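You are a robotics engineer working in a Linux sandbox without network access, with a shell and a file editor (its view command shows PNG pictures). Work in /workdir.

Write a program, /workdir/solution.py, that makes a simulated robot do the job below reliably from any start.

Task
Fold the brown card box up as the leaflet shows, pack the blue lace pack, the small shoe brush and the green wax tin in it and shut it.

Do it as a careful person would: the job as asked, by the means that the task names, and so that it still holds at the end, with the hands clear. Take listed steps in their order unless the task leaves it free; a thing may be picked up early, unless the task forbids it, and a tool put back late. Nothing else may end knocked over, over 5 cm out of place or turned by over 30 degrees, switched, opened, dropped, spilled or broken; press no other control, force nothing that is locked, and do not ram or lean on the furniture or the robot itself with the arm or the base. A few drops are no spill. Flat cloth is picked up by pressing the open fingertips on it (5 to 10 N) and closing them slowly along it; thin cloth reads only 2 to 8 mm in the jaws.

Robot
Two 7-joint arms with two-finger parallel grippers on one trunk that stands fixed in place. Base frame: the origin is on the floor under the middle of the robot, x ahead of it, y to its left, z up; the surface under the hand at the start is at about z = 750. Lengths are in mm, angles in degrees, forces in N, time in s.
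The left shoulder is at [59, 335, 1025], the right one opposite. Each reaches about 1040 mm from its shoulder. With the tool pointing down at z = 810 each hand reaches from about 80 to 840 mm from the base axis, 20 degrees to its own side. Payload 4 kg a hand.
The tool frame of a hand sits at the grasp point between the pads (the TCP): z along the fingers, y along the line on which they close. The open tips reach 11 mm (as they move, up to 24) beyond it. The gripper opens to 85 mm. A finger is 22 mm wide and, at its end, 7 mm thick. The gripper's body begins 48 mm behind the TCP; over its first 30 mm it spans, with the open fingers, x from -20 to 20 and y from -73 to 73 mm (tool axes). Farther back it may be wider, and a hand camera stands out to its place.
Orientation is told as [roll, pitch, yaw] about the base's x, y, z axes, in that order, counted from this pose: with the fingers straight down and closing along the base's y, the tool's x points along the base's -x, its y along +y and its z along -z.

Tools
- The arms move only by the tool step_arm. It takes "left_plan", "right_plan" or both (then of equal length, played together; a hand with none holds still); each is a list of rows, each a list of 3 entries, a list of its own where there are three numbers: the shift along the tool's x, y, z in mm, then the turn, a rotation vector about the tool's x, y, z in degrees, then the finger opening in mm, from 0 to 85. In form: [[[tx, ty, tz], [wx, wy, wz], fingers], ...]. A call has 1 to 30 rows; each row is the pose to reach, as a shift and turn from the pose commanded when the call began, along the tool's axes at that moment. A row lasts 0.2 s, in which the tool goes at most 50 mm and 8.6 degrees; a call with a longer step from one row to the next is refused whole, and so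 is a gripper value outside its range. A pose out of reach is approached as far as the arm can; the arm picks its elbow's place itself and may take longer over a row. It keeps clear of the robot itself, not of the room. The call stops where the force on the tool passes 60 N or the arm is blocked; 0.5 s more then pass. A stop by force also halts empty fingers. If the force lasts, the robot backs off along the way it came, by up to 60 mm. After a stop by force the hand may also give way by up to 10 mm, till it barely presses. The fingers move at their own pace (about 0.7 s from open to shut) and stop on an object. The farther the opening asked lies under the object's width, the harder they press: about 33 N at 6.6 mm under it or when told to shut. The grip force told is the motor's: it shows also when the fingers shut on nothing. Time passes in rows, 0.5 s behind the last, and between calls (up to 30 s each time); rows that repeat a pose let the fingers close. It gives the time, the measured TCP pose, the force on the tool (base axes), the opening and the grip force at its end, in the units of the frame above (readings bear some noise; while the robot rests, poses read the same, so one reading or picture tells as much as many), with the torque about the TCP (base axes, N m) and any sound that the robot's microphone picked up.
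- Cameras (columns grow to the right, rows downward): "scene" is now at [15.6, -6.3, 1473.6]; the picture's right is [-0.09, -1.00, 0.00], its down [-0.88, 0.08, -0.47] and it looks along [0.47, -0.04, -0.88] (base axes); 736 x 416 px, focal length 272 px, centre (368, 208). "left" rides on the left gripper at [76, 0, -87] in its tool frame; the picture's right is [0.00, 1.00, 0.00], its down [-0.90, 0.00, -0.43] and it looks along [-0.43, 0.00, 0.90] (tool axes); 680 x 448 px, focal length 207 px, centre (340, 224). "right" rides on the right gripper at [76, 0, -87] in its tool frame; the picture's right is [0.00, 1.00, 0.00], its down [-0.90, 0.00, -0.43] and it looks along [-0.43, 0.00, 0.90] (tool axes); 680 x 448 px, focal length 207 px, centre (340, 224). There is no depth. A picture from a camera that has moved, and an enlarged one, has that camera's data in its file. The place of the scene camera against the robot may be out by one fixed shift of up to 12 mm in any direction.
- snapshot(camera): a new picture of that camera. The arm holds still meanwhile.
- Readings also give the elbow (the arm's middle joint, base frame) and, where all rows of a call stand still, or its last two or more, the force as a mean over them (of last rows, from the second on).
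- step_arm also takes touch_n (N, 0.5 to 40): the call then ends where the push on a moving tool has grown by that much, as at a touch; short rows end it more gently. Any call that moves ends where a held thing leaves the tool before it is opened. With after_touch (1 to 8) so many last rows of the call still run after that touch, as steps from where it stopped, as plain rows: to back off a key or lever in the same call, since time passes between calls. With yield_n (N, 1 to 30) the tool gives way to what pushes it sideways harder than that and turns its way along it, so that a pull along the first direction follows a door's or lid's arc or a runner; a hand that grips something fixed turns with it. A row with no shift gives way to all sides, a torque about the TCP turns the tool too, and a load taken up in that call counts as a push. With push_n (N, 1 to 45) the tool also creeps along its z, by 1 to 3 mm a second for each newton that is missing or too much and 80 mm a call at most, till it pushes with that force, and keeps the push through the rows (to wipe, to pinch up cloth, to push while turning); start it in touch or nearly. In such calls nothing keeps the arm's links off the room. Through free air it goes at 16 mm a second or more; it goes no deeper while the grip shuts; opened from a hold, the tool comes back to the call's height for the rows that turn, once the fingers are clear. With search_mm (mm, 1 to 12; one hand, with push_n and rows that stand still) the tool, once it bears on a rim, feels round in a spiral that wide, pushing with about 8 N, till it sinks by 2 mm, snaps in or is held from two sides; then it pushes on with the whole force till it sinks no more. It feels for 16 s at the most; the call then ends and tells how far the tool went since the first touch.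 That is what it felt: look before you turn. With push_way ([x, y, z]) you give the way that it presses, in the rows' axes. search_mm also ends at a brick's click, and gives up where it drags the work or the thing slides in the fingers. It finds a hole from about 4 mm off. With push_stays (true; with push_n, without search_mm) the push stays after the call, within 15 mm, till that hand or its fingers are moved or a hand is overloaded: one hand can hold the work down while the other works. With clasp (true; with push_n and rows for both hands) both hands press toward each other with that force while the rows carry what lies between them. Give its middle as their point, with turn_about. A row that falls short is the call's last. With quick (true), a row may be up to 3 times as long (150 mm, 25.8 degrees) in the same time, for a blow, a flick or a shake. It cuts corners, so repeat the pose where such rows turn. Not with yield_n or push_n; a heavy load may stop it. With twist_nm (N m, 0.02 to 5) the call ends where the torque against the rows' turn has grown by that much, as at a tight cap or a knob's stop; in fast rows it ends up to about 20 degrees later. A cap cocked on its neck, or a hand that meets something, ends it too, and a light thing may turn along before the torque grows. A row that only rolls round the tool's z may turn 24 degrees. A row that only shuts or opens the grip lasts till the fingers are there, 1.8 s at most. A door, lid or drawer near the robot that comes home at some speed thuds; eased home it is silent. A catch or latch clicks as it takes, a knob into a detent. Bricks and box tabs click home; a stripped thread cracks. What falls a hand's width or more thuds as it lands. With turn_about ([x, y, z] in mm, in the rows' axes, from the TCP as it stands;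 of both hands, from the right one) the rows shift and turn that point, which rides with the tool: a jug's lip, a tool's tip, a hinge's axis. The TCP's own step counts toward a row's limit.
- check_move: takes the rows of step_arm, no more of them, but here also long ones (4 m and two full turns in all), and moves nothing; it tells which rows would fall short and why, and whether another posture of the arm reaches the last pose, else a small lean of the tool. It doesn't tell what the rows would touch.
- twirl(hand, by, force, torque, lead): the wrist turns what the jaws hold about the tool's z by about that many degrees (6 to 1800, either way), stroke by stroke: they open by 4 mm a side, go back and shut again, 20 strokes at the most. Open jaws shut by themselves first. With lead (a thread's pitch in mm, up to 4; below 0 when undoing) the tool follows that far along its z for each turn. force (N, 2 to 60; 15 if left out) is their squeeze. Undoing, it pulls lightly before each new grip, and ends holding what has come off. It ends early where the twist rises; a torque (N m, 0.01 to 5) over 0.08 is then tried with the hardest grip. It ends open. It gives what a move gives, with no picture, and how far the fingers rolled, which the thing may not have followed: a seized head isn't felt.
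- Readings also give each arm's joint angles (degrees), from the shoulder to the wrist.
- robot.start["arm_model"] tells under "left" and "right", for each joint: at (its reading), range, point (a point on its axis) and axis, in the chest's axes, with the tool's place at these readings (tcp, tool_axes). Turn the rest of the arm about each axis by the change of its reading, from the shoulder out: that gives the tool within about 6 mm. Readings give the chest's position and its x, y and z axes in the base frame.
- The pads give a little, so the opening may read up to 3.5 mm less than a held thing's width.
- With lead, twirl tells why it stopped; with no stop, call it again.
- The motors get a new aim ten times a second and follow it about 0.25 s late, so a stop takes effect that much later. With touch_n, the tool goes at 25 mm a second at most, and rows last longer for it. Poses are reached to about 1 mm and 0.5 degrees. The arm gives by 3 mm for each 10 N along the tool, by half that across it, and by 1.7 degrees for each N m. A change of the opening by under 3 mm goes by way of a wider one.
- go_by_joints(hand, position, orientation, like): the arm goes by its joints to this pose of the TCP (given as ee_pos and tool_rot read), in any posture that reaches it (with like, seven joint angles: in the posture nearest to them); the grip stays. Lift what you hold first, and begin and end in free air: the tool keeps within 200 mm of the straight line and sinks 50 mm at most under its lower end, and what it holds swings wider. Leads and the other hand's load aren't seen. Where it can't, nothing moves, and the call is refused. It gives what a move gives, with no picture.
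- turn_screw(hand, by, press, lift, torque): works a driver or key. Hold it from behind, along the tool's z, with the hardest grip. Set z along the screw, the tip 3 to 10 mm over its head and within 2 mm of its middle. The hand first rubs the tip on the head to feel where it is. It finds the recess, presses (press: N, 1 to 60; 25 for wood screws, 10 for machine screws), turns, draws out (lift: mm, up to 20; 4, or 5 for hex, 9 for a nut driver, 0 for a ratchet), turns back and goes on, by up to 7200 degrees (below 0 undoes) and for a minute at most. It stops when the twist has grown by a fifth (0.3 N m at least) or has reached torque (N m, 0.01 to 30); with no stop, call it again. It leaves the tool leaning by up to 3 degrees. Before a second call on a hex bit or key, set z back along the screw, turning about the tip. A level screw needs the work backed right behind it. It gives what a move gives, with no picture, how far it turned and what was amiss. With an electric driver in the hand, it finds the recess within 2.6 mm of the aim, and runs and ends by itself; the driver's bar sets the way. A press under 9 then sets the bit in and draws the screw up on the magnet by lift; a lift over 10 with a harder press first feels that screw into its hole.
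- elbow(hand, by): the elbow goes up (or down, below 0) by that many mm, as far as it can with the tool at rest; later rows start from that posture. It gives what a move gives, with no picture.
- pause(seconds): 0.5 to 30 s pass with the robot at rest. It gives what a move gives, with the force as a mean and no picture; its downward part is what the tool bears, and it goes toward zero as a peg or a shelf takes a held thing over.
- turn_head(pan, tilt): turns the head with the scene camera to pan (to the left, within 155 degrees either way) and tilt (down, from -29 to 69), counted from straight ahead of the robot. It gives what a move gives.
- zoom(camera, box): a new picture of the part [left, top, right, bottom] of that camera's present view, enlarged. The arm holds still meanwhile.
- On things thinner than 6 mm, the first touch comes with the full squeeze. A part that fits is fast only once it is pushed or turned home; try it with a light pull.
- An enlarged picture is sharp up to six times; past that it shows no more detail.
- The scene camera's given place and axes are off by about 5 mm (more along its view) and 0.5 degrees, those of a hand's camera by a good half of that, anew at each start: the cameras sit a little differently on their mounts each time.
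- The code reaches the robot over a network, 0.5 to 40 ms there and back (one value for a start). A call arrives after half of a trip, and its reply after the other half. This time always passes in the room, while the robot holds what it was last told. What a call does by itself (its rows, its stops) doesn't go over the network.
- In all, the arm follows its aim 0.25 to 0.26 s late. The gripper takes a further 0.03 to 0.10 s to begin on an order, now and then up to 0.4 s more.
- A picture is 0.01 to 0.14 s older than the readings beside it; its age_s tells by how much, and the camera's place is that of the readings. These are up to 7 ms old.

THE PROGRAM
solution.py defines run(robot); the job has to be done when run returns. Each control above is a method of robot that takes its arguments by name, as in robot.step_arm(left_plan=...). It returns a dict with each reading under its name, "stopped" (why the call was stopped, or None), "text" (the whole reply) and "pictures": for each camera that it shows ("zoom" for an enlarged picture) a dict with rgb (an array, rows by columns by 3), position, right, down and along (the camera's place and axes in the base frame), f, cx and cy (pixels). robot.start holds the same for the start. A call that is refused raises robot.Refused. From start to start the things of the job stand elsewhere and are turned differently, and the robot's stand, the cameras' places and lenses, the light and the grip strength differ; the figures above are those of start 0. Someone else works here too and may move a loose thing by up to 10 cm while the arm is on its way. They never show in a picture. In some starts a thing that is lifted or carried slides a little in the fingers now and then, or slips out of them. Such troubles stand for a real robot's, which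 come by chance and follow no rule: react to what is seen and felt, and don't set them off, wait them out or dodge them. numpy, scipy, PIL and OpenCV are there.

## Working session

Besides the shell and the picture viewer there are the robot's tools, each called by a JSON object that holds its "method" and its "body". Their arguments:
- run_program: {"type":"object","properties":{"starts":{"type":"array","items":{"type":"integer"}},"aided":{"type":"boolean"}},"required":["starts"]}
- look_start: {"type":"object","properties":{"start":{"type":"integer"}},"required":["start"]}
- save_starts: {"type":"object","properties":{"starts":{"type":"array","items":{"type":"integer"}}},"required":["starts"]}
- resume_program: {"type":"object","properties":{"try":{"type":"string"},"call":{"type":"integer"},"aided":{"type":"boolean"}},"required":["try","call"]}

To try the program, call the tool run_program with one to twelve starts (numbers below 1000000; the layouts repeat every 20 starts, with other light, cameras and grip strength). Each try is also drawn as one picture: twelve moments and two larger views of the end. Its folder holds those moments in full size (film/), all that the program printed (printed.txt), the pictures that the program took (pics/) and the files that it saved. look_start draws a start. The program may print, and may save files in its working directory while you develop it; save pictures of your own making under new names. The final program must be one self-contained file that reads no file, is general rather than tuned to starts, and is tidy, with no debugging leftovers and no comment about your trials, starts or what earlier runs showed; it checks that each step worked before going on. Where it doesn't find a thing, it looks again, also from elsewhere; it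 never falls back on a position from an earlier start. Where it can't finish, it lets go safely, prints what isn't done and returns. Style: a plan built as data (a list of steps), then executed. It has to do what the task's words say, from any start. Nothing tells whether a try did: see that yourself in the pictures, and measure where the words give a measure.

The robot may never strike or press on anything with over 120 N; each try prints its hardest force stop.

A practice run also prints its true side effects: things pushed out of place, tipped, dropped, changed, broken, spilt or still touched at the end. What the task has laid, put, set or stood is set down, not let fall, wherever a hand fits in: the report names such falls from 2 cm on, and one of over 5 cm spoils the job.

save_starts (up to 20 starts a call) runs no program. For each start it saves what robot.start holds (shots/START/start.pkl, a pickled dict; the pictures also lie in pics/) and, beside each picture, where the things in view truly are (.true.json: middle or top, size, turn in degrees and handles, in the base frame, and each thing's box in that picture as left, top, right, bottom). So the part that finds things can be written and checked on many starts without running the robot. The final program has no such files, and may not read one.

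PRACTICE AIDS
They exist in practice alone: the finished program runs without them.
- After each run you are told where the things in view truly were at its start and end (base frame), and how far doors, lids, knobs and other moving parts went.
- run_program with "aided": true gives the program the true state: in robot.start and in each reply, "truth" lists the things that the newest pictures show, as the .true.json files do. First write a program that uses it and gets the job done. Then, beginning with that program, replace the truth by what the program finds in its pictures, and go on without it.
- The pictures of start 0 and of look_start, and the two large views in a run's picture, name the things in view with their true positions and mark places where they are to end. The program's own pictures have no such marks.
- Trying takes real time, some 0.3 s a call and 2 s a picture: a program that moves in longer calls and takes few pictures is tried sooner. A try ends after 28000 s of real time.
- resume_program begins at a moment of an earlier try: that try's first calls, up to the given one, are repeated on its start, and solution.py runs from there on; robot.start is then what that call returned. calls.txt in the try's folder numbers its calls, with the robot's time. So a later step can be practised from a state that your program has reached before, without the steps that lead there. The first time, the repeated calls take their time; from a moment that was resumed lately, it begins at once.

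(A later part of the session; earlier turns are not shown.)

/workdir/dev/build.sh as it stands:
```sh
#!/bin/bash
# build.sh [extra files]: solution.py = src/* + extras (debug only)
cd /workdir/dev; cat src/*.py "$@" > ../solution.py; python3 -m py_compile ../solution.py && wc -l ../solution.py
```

View /workdir/runs/042_start206/film.png

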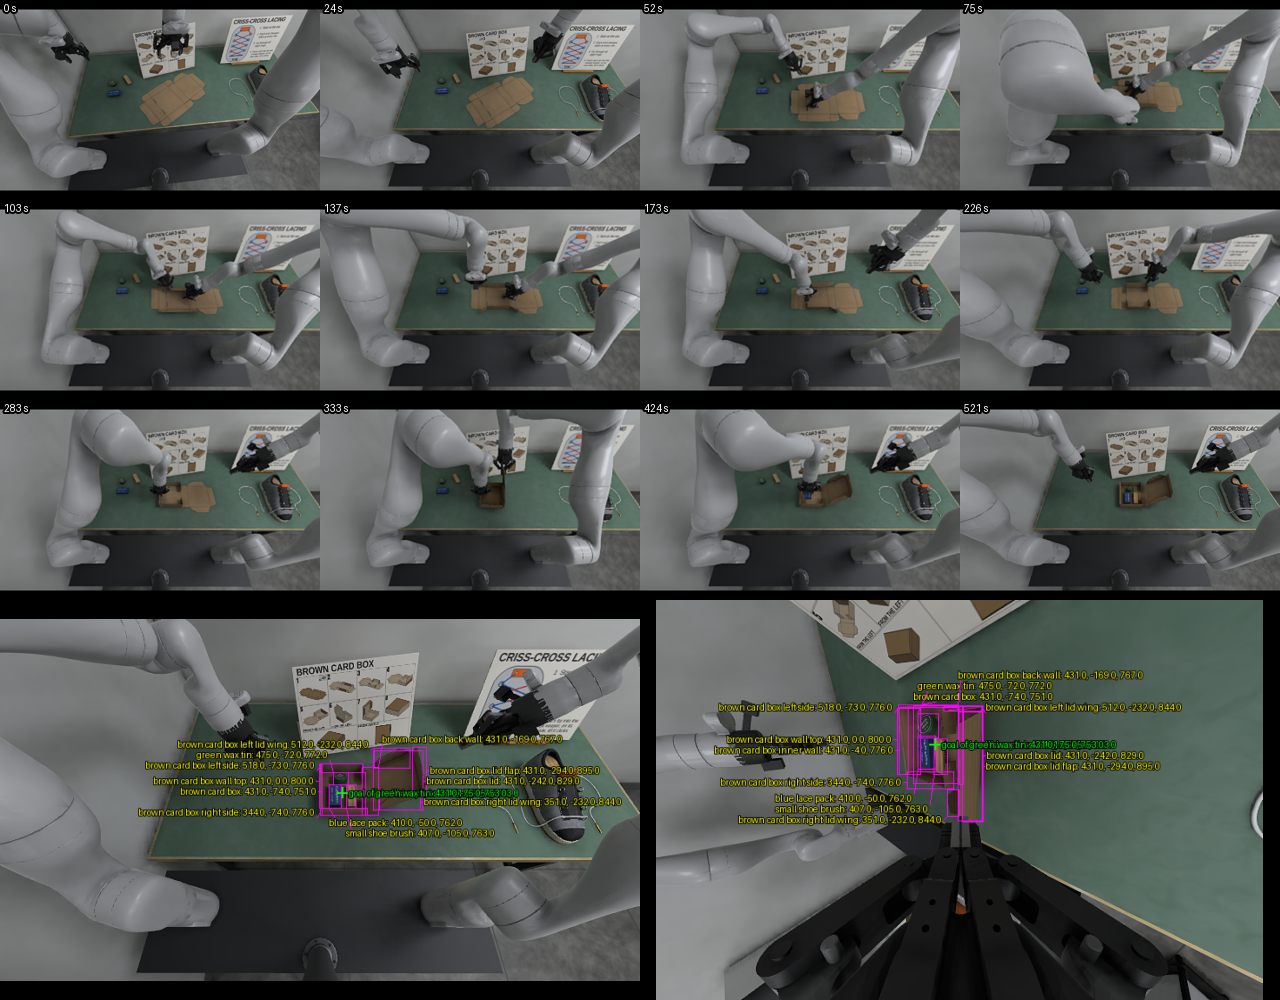

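```bash
cd /workdir; cp solution.py dev/final_042.py; ls runs/042_start206 runs/042_start206/pics | tail -60 | tr '\n' ' '; tail -62 runs/042_start206/calls.txt | cut -c1-170
```

```text
271_zoom.json 271_zoom.png 273_zoom.json 273_zoom.png 274_zoom.json 274_zoom.png 276_left.json 276_left.png 286_zoom.json 286_zoom.png 287_zoom.json 287_zoom.png 290_zoom.json 290_zoom.png 291_zoom.json 291_zoom.png 292_zoom.json 292_zoom.png 294_left.json 294_left.png 296_left.json 296_left.png 298_left.json 298_left.png 301_zoom.json 301_zoom.png 302_zoom.json 302_zoom.png 305_zoom.json 305_zoom.png 306_zoom.json 306_zoom.png 307_zoom.json 307_zoom.png 309_left.json 309_left.png 311_left.json 311_left.png 313_left.json 313_left.png 317_zoom.json 317_zoom.png 318_zoom.json 318_zoom.png 321_zoom.json 321_zoom.png 322_zoom.json 322_zoom.png 323_zoom.json 323_zoom.png 325_left.json 325_left.png 327_left.json 327_left.png 329_left.json 329_left.png 332_zoom.json 332_zoom.png 333_zoom.json 333_zoom.png 235 456.1 s zoom
236 456.9 s step_arm
237 456.9 s zoom
238 457.2 s zoom
239 459.7 s step_arm
240 459.7 s snapshot
241 460.8 s step_arm
242 462.6 s step_arm
243 464.3 s step_arm
244 468.0 s step_arm
245 471.1 s step_arm
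246 472.4 s step_arm
247 473.9 s step_arm
248 476.6 s step_arm
249 476.6 s zoom
250 476.9 s zoom
251 478.7 s step_arm
252 480.2 s step_arm
253 480.2 s zoom
254 480.6 s zoom
255 481.2 s zoom
256 482.5 s step_arm
257 482.5 s snapshot
258 484.1 s step_arm
259 484.2 s snapshot
260 486.1 s step_arm
261 486.1 s snapshot
262 487.6 s step_arm
263 489.1 s step_arm
264 489.1 s zoom
265 489.4 s zoom
266 491.0 s step_arm
267 492.5 s step_arm
268 492.5 s zoom
269 492.8 s zoom
270 493.4 s zoom
271 494.7 s step_arm
272 494.7 s snapshot
273 496.6 s step_arm
274 496.6 s snapshot
275 498.6 s step_arm
276 498.6 s snapshot
277 500.1 s step_arm
278 501.6 s step_arm
279 501.6 s zoom
280 501.8 s zoom
281 504.1 s step_arm
282 506.5 s step_arm
283 506.5 s zoom
284 506.8 s zoom
285 507.3 s zoom
286 509.2 s step_arm
287 509.2 s snapshot
288 511.6 s step_arm
289 511.6 s snapshot
290 514.2 s step_arm
291 514.2 s snapshot
292 516.5 s step_arm
293 518.0 s step_arm
294 518.0 s zoom
295 518.3 s zoom
296 520.6 s step_arm
```

```bash
cd /workdir/runs/042_start206/pics; python3 -c "
from PIL import Image
ims=[Image.open(f).convert('RGB') for f in ('287_zoom.png','333_zoom.png','329_left.png','276_left.png')]
W=Image.new('RGB',(1472,864))
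for k,i in enumerate(ims): W.paste(i.point(lambda v:min(255,int(v*1.6))),((k%2)*736,(k//2)*416))
W.save('/tmp/m.png')"
```

```text
(no output)
```

View /tmp/m.png

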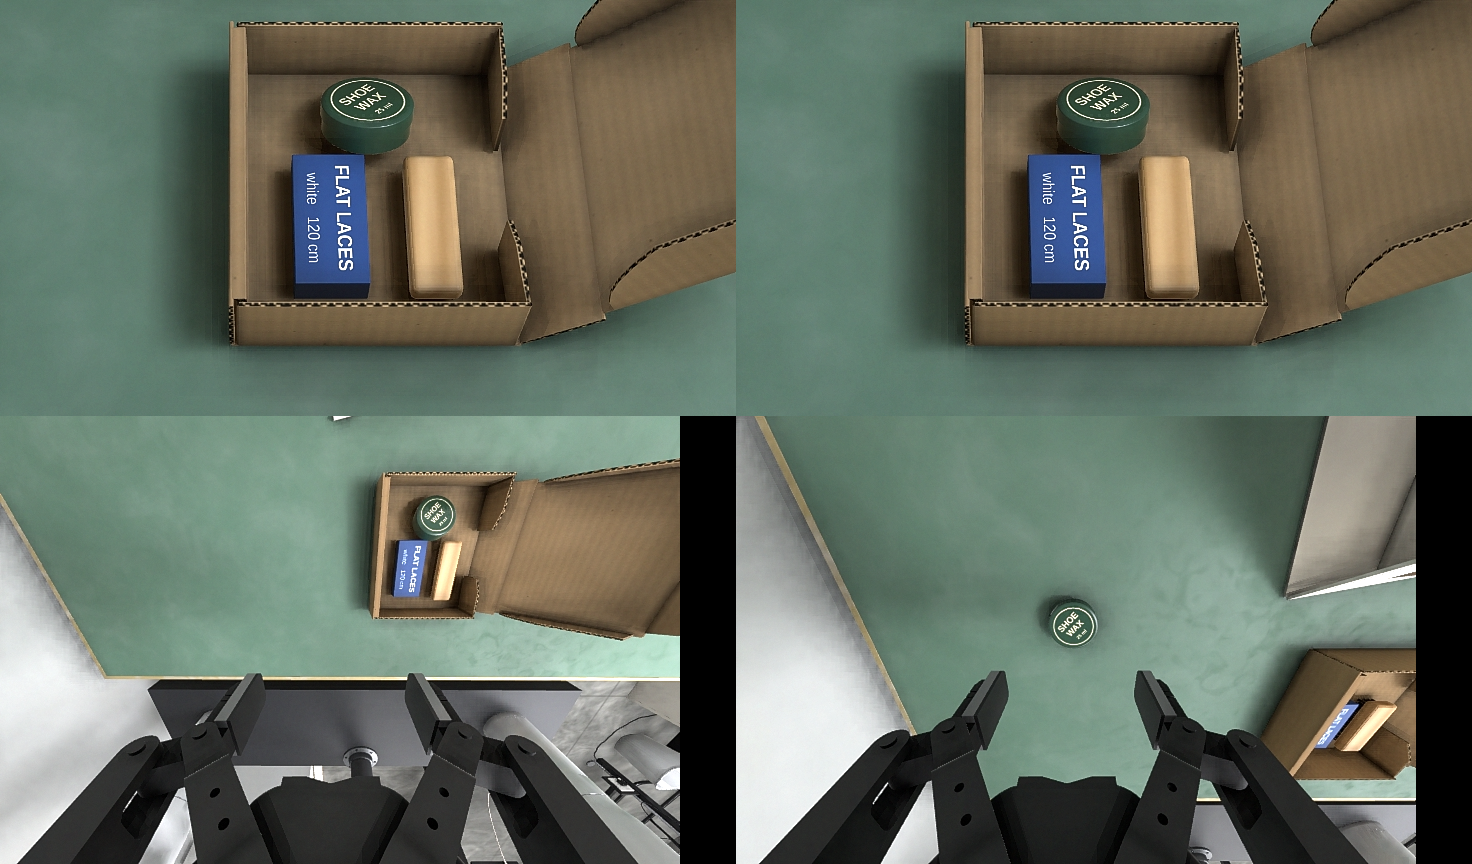

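```bash
cd /workdir; for d in runs/041_start*; do echo -n "$d: "; awk '/== see that all/{f=1} /== shut/{f=0} f&&/look a|item/' $d/log.txt | tail -4 | sed -E 's/ +/ /g; s/look a([0-9.]+) [0-9.]+s/a\1/; s/\|.*//' | tr '\n' ';'; echo; done; cat dev/resume.sh; cat dev/ed.py
```

```text
runs/041_start175:  @260 a1.00 box[431 -69 0] err[-0.5 -1.9 -0.1] ; item blue g3 s0.77 [417 -47 2] [-5 1 12 -2]; item small g3 s0.72 [415 -103 0] [-3 0 13 0]; item green g3 s0.59 [481 -70 0] [-1 0 13 0];
runs/041_start176:  @245 a1.00 box[432 -70 0] err[1.2 -2.7 -0.2] ; item blue g3 s0.77 [413 -46 2] [-5 -2 12 -2]; item small g3 s0.69 [411 -104 0] [-3 0 13 0]; item green g3 s0.56 [478 -70 0] [1 -1 13 -0];
runs/041_start177:  @250 a1.00 box[430 -71 0] err[1.2 -2.6 -0.1] ; item blue g3 s0.76 [413 -49 2] [-4 0 12 -2]; item small g3 s0.71 [411 -103 0] [-1 0 13 0]; item green g3 s0.59 [477 -72 0] [0 -1 13 -0];
runs/041_start178:  @262 a1.00 box[430 -73 -0] err[-0.1 -1.1 0.2] ; item blue g3 s0.83 [409 -51 -2] [-5 0 12 2]; item small g3 s0.63 [411 -111 4] [-10 0 13 -4]; item green g3 s0.45 [471 -72 0] [0 1 13 0];
runs/041_start179:  @272 a1.00 box[422 -74 -0] err[0.3 0.2 0.5] ; item blue g3 s0.79 [406 -55 -2] [-5 2 12 2]; item small g3 s0.68 [400 -113 -2] [-4 3 13 1]; item green g3 s0.50 [467 -77 0] [-0 2 13 0];
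runs/041_start180:  @245 a1.00 box[434 -74 0] err[0.4 -2.0 -0.3] ; item blue g3 s0.76 [410 -50 2] [-2 -1 12 -2]; item small g3 s0.71 [416 -106 0] [-3 0 13 0]; item green g3 s0.43 [481 -74 0] [-0 0 13 0];
runs/041_start184:  @249 a1.00 box[428 -84 -0] err[0.8 -1.4 0.1] ; item blue g3 s0.76 [411 -64 -2] [-5 1 12 2]; item small g3 s0.74 [409 -118 2] [-0 1 13 -2]; item green g3 s0.60 [474 -84 0] [1 -0 13 -0];
runs/041_start186:  @249 a1.00 box[429 -68 1] err[0.3 -0.9 0.4] ; item blue g3 s0.84 [411 -47 2] [-5 1 12 -1]; item small g3 s0.72 [411 -103 2] [-3 1 13 -1]; item green g3 s0.48 [473 -67 0] [-0 1 13 -0];
runs/041_start188:  @262 a1.00 box[432 -83 1] err[-0.6 -0.9 0.3] ; item blue g3 s0.80 [416 -62 2] [-6 1 12 -2]; item small g3 s0.73 [416 -118 2] [-4 1 13 -1]; item green g3 s0.50 [477 -83 0] [-1 -0 13 -0];
runs/041_start190:  @266 a1.00 box[429 -74 -0] err[0.7 -0.3 0.2] ; item blue g3 s0.83 [408 -50 -2] [-4 1 12 2]; item small g3 s0.70 [410 -108 -2] [-4 2 13 2]; item green g3 s0.49 [472 -75 0] [1 1 13 0];
runs/041_start191:  @250 a1.00 box[426 -74 -0] err[0.2 -1.1 0.1] ; item blue g3 s0.77 [409 -52 -2] [-7 -0 12 2]; item small g3 s0.68 [405 -110 2] [-4 2 13 -2]; item green g3 s0.59 [471 -74 0] [-1 -0 13 0];
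runs/041_start193:  @246 a1.00 box[430 -72 -1] err[1.4 -1.8 -0.3] ; item blue g3 s0.71 [410 -47 -2] [-2 -1 12 1]; item small g3 s0.69 [408 -107 -2] [-3 0 13 1]; item green g3 s0.58 [473 -73 0] [0 0 13 0];
#!/bin/bash
# resume.sh RUNDIR CALL [count] [extra.py]: solution.py that goes on from that step start
cd /workdir/dev; f=$(printf "../runs/%s/state_%03d.json" $1 $2)
{ echo "import json as _j; STATE=_j.loads('''$(cat $f)''')"; echo "def run(robot): go_on(robot,STATE,${3:-99})"; } > /tmp/_res.py; ./build.sh debug.py /tmp/_res.py $4
def edit(p,pairs):
    s=open('/workdir/dev/src/'+p).read()
    for a,b in pairs:
        assert s.count(a)==1,(p,a,s.count(a))
        s=s.replace(a,b)
    open('/workdir/dev/src/'+p,'w').write(s)
def swap(p,start,end,new):
    s=open('/workdir/dev/src/'+p).read(); i=s.index(start); j=s.index(end,i+1)
    open('/workdir/dev/src/'+p,'w').write(s[:i]+new+s[j:])
```

```bash
cd /workdir; for d in runs/041_start*; do echo -n "$d: "; awk '/== fold the far wing/{f=1} /== fold the flap/{f=0} f&&/look a/' $d/log.txt | sed -E 's/ +/ /g; s/look a([0-9.]+) [0-9.]+s//; s/box\[[^]]*\]//' | cut -c1-60 | tr '\n' ';'; echo; done; awk '/== fold the near wing/{f=1} /== fold the flap/{f=0} f' runs/041_start179/log.txt | cut -c1-170
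```

```text
runs/041_start175:  @138   err[-0.1 0.5 0.1] | ; @158   err[-0.3 0.5 0.1] | WF=94/?; @159   err[-0.1 0.5 0.1] | ; @161   err[-0.8 0.1 0.0] | ; @181   err[-0.4 -0.1 -0.1] | WN=96/?;
runs/041_start176:  @138   err[0.7 0.1 0.1] | ; @158   err[0.9 -0.2 0.3] | WF=94/?; @159   err[0.9 -0.3 0.3] | ; @161   err[0.4 -0.5 -0.0] | ; @181   err[0.7 -1.0 -0.1] | WN=96/?;
runs/041_start177:  @143   err[0.6 -0.6 -0.2] | ; @163   err[1.2 -0.4 -0.2] | WF=94/?; @164   err[1.3 -0.4 -0.3] | ; @166   err[0.5 0.7 -0.2] | ; @186   err[0.7 -1.3 -0.1] | WN=96/?;
runs/041_start178:  @140   err[-0.2 1.2 -0.3] | ; @160   err[-0.3 0.8 -0.5] | WF=94/?; @161   err[-0.2 0.7 -0.5] | ; @163   err[0.5 0.5 -0.0] | ; @183   err[-0.0 0.8 -0.1] | WN=96/?;
runs/041_start179:  @146   err[0.6 1.9 -0.3] | ; @166   err[0.1 1.4 -0.1] | WF=94/?; @167   err[0.1 1.5 -0.1] | ; @169   err[-0.2 0.9 0.1] | ; @189   err[0.4 2.0 -0.1] | WN=86/?; @193   err[0.4 1.4 -0.1] | ; @208   err[0.4 1.8 -0.0] | WN=98/?;
runs/041_start180:  @138   err[0.2 1.4 -0.4] | ; @158   err[-0.4 0.7 -0.4] | WF=94/?; @159   err[-0.3 0.7 -0.5] | ; @161   err[-0.8 0.9 -0.1] | ; @181   err[0.5 0.5 -0.4] | WN=98/?;
runs/041_start184:  @142   err[1.1 0.9 0.1] | ; @162   err[1.1 1.0 -0.3] | WF=94/?; @163   err[1.1 0.8 -0.3] | ; @165   err[0.8 0.0 -0.1] | ; @185   err[0.9 0.0 -0.3] | WN=96/?;
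runs/041_start186:  @142   err[0.2 2.1 -0.7] | ; @162   err[-0.5 1.4 -0.2] | WF=94/?; @163   err[-0.5 1.4 -0.2] | ; @165   err[-2.4 2.9 -0.3] | ; @185   err[-0.4 1.6 0.1] | WN=98/?;
runs/041_start188:  @140   err[-0.8 1.5 0.1] | ; @160   err[-0.8 1.3 -0.0] | WF=94/?; @161   err[-0.8 1.4 -0.1] | ; @163   err[-1.7 2.0 -0.5] | ; @183   err[-0.7 1.3 -0.0] | WN=98/?;
runs/041_start190:  @144   err[1.1 1.9 0.3] | ; @164   err[1.1 1.6 0.3] | EbF=96/92 WF=94/?; @165   err[1.1 1.5 0.3] | EbF=96/92; @167   err[1.0 1.6 0.0] | EbF=96/92; @187   err[0.4 1.2 0.0] | EbF=96/92 WN=94/?;
runs/041_start191:  @143   err[-0.2 0.8 0.0] | ; @163   err[-0.8 0.8 -0.1] | WF=94/?; @164   err[-0.8 0.9 -0.1] | ; @166   err[-1.5 0.7 0.1] | ; @186   err[-1.0 -0.1 -0.1] | WN=96/?;
runs/041_start193:  @138   err[0.7 0.8 0.2] | ; @158   err[1.1 0.3 0.5] | WF=94/?; @159   err[1.1 0.3 0.4] | ; @161   err[-1.0 2.1 0.4] | ; @182   err[0.5 0.5 0.2] | WN=96/?;
== fold the near wing in #166
  @167 look a0.99 0.3s box[422 -81 0] err[0.1 1.5 -0.1] | 
   #168 bring_box t=342 L[38 83 12] F[1 0 1] w9.4 e93 
  @169 look a1.00 0.2s box[472 -72 4] err[-0.2 0.9 0.1] | 
   #170 hold_for_lid t=343 L[-5 72 12] F[-2 2 14] w9.3 e92 
   #171 bend_in t=344 L[-5 72 12] F[-2 2 14] w9.3 R[-126 -252 166] F[-1 -1 0] w70.6 e91 
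   #172 bend_in t=346 L[-5 72 12] F[-2 2 12] w9.3 R[-104 -181 101] F[-1 -1 -0] w70.6 e91 
   #173 bend_in t=349 L[-5 72 11] F[-1 1 12] w9.3 R[-104 -186 106] F[-0 -1 0] w2.7 e91 
   #174 bend_in t=354 L[-4 71 11] F[-1 1 11] w9.5 R[-75 -84 154] F[-2 -1 -1] w3.0 e91 
   #175 bend_in t=358 L[-4 71 11] F[-2 0 12] w9.5 R[-94 -171 122] F[2 1 -2] w2.7 e91 
   #176 bend_in t=359 L[-4 71 11] F[-0 1 11] w9.5 R[-95 -172 122] F[-0 0 -1] w23.9 e91 
   #177 bend_in t=360 L[-4 71 11] F[-0 1 13] w9.5 R[-105 -228 197] F[-0 -0 0] w23.9 e91 
   #178 squeeze_wing t=364 L[-4 71 11] F[-1 0 12] w9.5 R[-119 -275 155] F[0 0 -1] w43.0 e91 
   #179 squeeze_wing t=365 L[-4 71 11] F[-0 -0 12] w9.5 R[-92 -208 86] F[-0 0 -0] w43.0 e91 
   #180 squeeze_wing t=368 L[-4 71 11] F[0 0 9] w9.5 R[-90 -73 156] F[0 -1 0] w43.0 e89 
   #181 squeeze_wing t=370 L[-4 71 11] F[1 2 9] w9.5 R[-88 -64 151] F[-1 -1 0] w35.8 e92 
   #182 squeeze_wing t=372 L[-4 71 11] F[2 -0 9] w9.5 R[-83 -61 148] F[-3 -0 2] w29.0 e92 
   #183 squeeze_wing t=374 L[-1 71 11] F[5 -0 6] w9.9 R[-73 -64 148] F[-5 -1 1] w16.8 e92 
   #184 squeeze_wing t=375 L[-1 71 11] F[6 -1 6] w9.9 R[-71 -68 148] F[-9 -2 4] w7.2 e92 
   #186 squeeze_wing t=380 L[-3 72 11] F[2 0 9] w9.3 R[-88 -65 151] F[0 -1 -0] w35.6 e95 
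   #187 squeeze_wing t=383 L[-4 72 11] F[0 2 9] w9.2 R[-120 -259 166] F[-0 -0 1] w35.6 e93 
   #188 park t=385 L[-4 72 11] F[1 2 11] w9.2 R[-1 -291 244] F[-0 1 -1] w0.4 e93 
  @189 look a1.00 0.4s box[476 -75 4] err[0.4 2.0 -0.1] | WN=86/?
  !! Trying to fold the near wing in: the near wing stands at only 86 degrees.
   #190 let_go t=387 L[-8 74 26] F[-1 -1 1] w19.7 e97 
   #191 let_go t=388 L[-7 74 132] F[-0 -0 -1] w19.7 e132 
   #192 park t=389 L[-2 240 169] F[0 -1 1] w0.0 R[0 -289 246] F[1 0 0] w0.4 e269 
  @193 look a1.00 0.2s box[476 -74 4] err[0.4 1.4 -0.1] | 
   #194 grip_wall t=391 L[-4 74 67] F[1 -0 0] w30.1 e108 
   #195 grip_wall t=394 L[-7 74 14] F[-1 1 -1] w9.4 e89 
   #196 hold_for_lid t=395 L[-6 74 13] F[-3 3 14] w9.1 e88 
   #197 squeeze_wing t=397 L[-6 73 13] F[-4 3 13] w9.1 R[-120 -267 159] F[1 -0 -0] w38.7 e88 
   #198 squeeze_wing t=398 L[-6 73 13] F[-4 2 11] w9.1 R[-86 -201 92] F[-1 -0 0] w38.7 e88 
   #199 squeeze_wing t=401 L[-5 73 13] F[-3 3 14] w9.1 R[-88 -67 152] F[1 0 -0] w39.0 e88 
   #200 squeeze_wing t=404 L[-5 73 13] F[-2 2 14] w9.1 R[-86 -65 151] F[-1 -0 -1] w36.4 e88 
   #201 squeeze_wing t=406 L[-5 73 13] F[-2 2 12] w9.1 R[-82 -61 148] F[-1 -1 -0] w28.8 e88 
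   #202 squeeze_wing t=408 L[-2 72 13] F[3 -0 10] w9.4 R[-69 -65 148] F[-3 -1 -0] w17.6 e89 
   #203 squeeze_wing t=409 L[-2 73 12] F[3 1 11] w9.4 R[-67 -69 148] F[-5 -1 -0] w6.2 e89 
   #205 squeeze_wing t=413 L[-3 73 12] F[0 -0 12] w9.4 R[-87 -65 150] F[-1 -0 0] w35.7 e90 
   #206 squeeze_wing t=417 L[-3 73 12] F[3 0 10] w9.1 R[-117 -256 168] F[0 0 -0] w35.7 e90 
   #207 park t=418 L[-3 73 12] F[0 0 10] w9.1 R[1 -290 245] F[-0 -0 0] w0.1 e90 
  @208 look a1.00 0.4s box[479 -77 4] err[0.4 1.8 -0.0] | WN=98/?
== ok: fold the near wing in t=418 elbow 269 force 15 L [52 47 22 90 -22 47 -26] R [-57 44 -54 80 -5 81 14]
```

```bash
cd /workdir; grep -l "lost its hold" runs/*/printed.txt; grep -h -B3 -A1 "lost its hold" runs/0{35,37,39,41}_*/log.txt | cut -c1-150 | head -30; for s in 203 207; do ls runs/042_start$s/pics/*.png | tail -16 | xargs -n1 basename | tr '\n' ' '; echo; done
```

```text
runs/037_start152/printed.txt
runs/042_start203/printed.txt
runs/042_start207/printed.txt
   #276 pick_up t=510 L[-20 211 9] F[-0 -0 -0] w28.0 e114 
     stopped: stopped in row 12 (left hand): the held thing left the tool; the commanded pose is now the measured one
   #277 pack t=513 L[-22 -19 75] F[-0 0 0] w0.2 e26 
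  !! Trying to pack the small shoe brush: the left hand lost its hold.
   #278 let_go t=515 L[-20 -18 91] F[-0 1 1] w9.9 e32 
266_zoom.png 267_zoom.png 269_left.png 279_zoom.png 280_zoom.png 283_zoom.png 284_zoom.png 286_left.png 296_zoom.png 297_zoom.png 299_zoom.png 300_zoom.png 302_zoom.png 303_zoom.png 305_zoom.png 325_zoom.png 
297_zoom.png 298_zoom.png 300_left.png 310_zoom.png 311_zoom.png 314_zoom.png 315_zoom.png 317_left.png 327_zoom.png 328_zoom.png 330_zoom.png 331_zoom.png 333_zoom.png 334_zoom.png 336_zoom.png 356_zoom.png 
```

```bash
cd /workdir/runs; python3 -c "
from PIL import Image
fs=['042_start203/pics/267_zoom.png','042_start203/pics/284_zoom.png','042_start203/pics/297_zoom.png','042_start207/pics/298_zoom.png','042_start207/pics/315_zoom.png','042_start207/pics/328_zoom.png']
W=Image.new('RGB',(1380,520))
for k,f in enumerate(fs): W.paste(Image.open(f).convert('RGB').resize((460,260)).point(lambda v:min(255,int(v*1.5))),((k%3)*460,(k//3)*260))
W.save('/tmp/m.png')"; grep -A32 "#277 pack" 037_start152/log.txt | cut -c1-130
```

```text
   #277 pack t=513 L[-22 -19 75] F[-0 0 0] w0.2 e26 
  !! Trying to pack the small shoe brush: the left hand lost its hold.
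   #278 let_go t=515 L[-20 -18 91] F[-0 1 1] w9.9 e32 
   #279 let_go t=516 L[-22 -18 195] F[-0 0 -0] w9.9 e62 
   #280 park t=519 L[-0 240 170] F[0 -1 -0] w0.2 R[-0 -290 244] F[1 1 0] w0.0 e217 
   #281 packed t=520 L[-25 421 251] F[0 0 0] w0.2 e283 
  @282 look a1.00 0.3s box[431 -71 0] err[1.2 -0.5 -0.3] | 
     item small g3 s0.31 [455 -11 10] [-44 61 10 -11]
  !! Trying to pack the small shoe brush: the small shoe brush does not lie in its place in the box.
   #284 park t=523 L[-1 240 166] F[0 1 0] w0.2 R[0 -289 246] F[-0 -0 0] w0.0 e222 
   #285 seek t=525 L[-30 416 251] F[1 1 1] w0.2 e284 
  @286 look a1.00 0.3s box[431 -71 0] err[1.1 -0.2 -0.3] | 
     item blue  g0 s0.78 [410 -50 2] [-2 0 12 -2]
     item small g0 s1.17 [410 50 -2] [1 0 10 1]
     item green g0 s0.86 [517 277 0] [1 -1 10 0]
   #288 pick_up t=529 L[-21 123 111] F[-0 0 -0] w54.3 e112 
     item small g0 s1.26 [409 47 -2] [2 3 10 1]
   #290 pick_up t=530 L[-22 117 39] F[0 0 1] w54.3 e85 
     stopped: stopped in row 2 (left hand): the force on the tool changed by as much as was asked; the commanded pose now li
   #291 pick_up t=531 L[-22 116 39] F[-0 0 1] w54.3 e86 
  !! Trying to pack the small shoe brush: the fingers met something on the way down to the small shoe brush.
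   #292 let_go t=533 L[-23 115 54] F[-0 0 -0] w64.2 e91 
   #293 let_go t=535 L[-24 116 159] F[-0 -0 -1] w64.2 e132 
   #294 park t=536 L[-6 241 168] F[-1 1 0] w0.0 R[0 -289 246] F[-0 0 1] w0.0 e234 
   #295 packed t=538 L[-26 418 252] F[0 0 0] w0.0 e294 
  @296 look a1.00 0.3s box[431 -73 0] err[1.0 -0.2 -0.4] | 
     item small g3 s0.31 [456 -13 10] [-45 63 10 -11]
  !! Trying to pack the small shoe brush: the small shoe brush does not lie in its place in the box.
   #298 park t=540 L[-0 241 168] F[-0 1 -0] w0.0 R[-1 -291 245] F[0 -0 0] w0.0 e228 
   #299 seek t=542 L[-30 420 250] F[0 -0 0] w0.0 e297 
  @300 look a1.00 0.3s box[431 -73 0] err[1.1 -0.1 -0.4] | 
     item blue  g0 s0.78 [410 -52 2] [-2 0 12 -2]
     item small g0 s1.17 [410 50 -2] [1 0 10 1]
```

View /tmp/m.png

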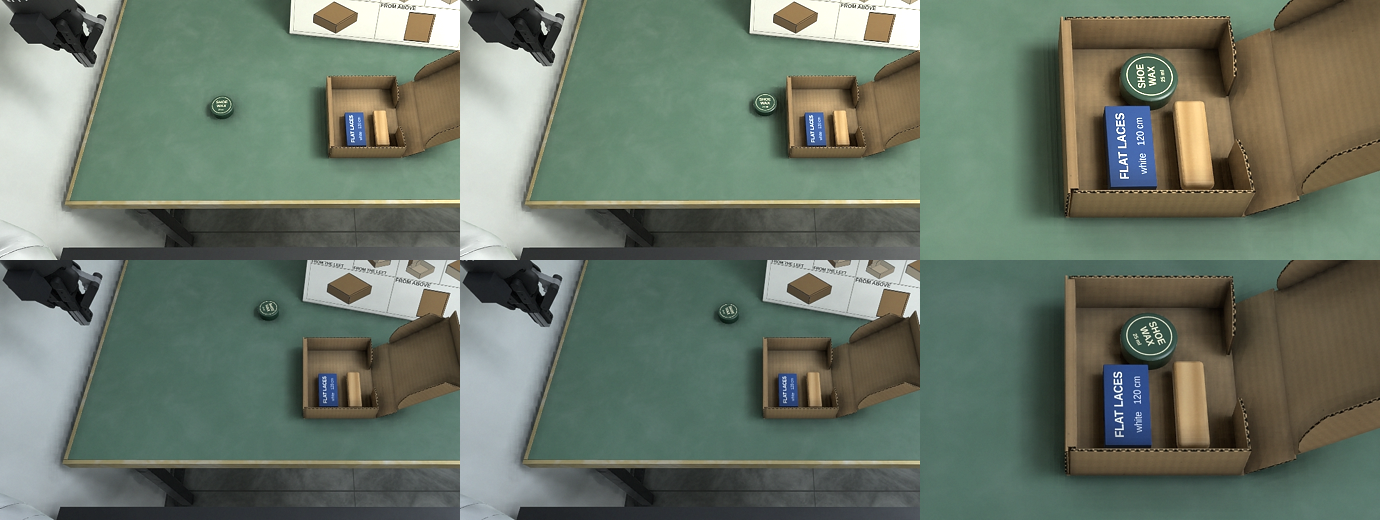

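```bash
cd /workdir/runs; a=$(ls 042_start208/pics/*zoom.png | tail -3 | head -1); b=$(ls 042_start208/pics/*zoom.png | tail -1); c=$(ls 042_start209/pics/*zoom.png | tail -3 | head -1); d=$(ls 042_start209/pics/*zoom.png | tail -1); python3 -c "
from PIL import Image
W=Image.new('RGB',(1104,624))
for k,f in enumerate('$a $b $c $d'.split()): W.paste(Image.open(f).convert('RGB').resize((552,312)).point(lambda v:min(255,int(v*1.5))),((k%2)*552,(k//2)*312))
W.save('/tmp/m.png')"; grep -c click 042_start208/calls.txt; grep "== pack the blue\|== pack the small\|== pack the green" 041_start175/log.txt 041_start184/log.txt 041_start179/log.txt
```

```text
0
041_start175/log.txt:== pack the blue lace pack #194
041_start175/log.txt:== pack the small shoe brush #210
041_start175/log.txt:== pack the green wax tin #225
041_start184/log.txt:== pack the blue lace pack #198
041_start184/log.txt:== pack the small shoe brush #214
041_start184/log.txt:== pack the green wax tin #229
041_start179/log.txt:== pack the blue lace pack #221
041_start179/log.txt:== pack the small shoe brush #237
041_start179/log.txt:== pack the green wax tin #252
```

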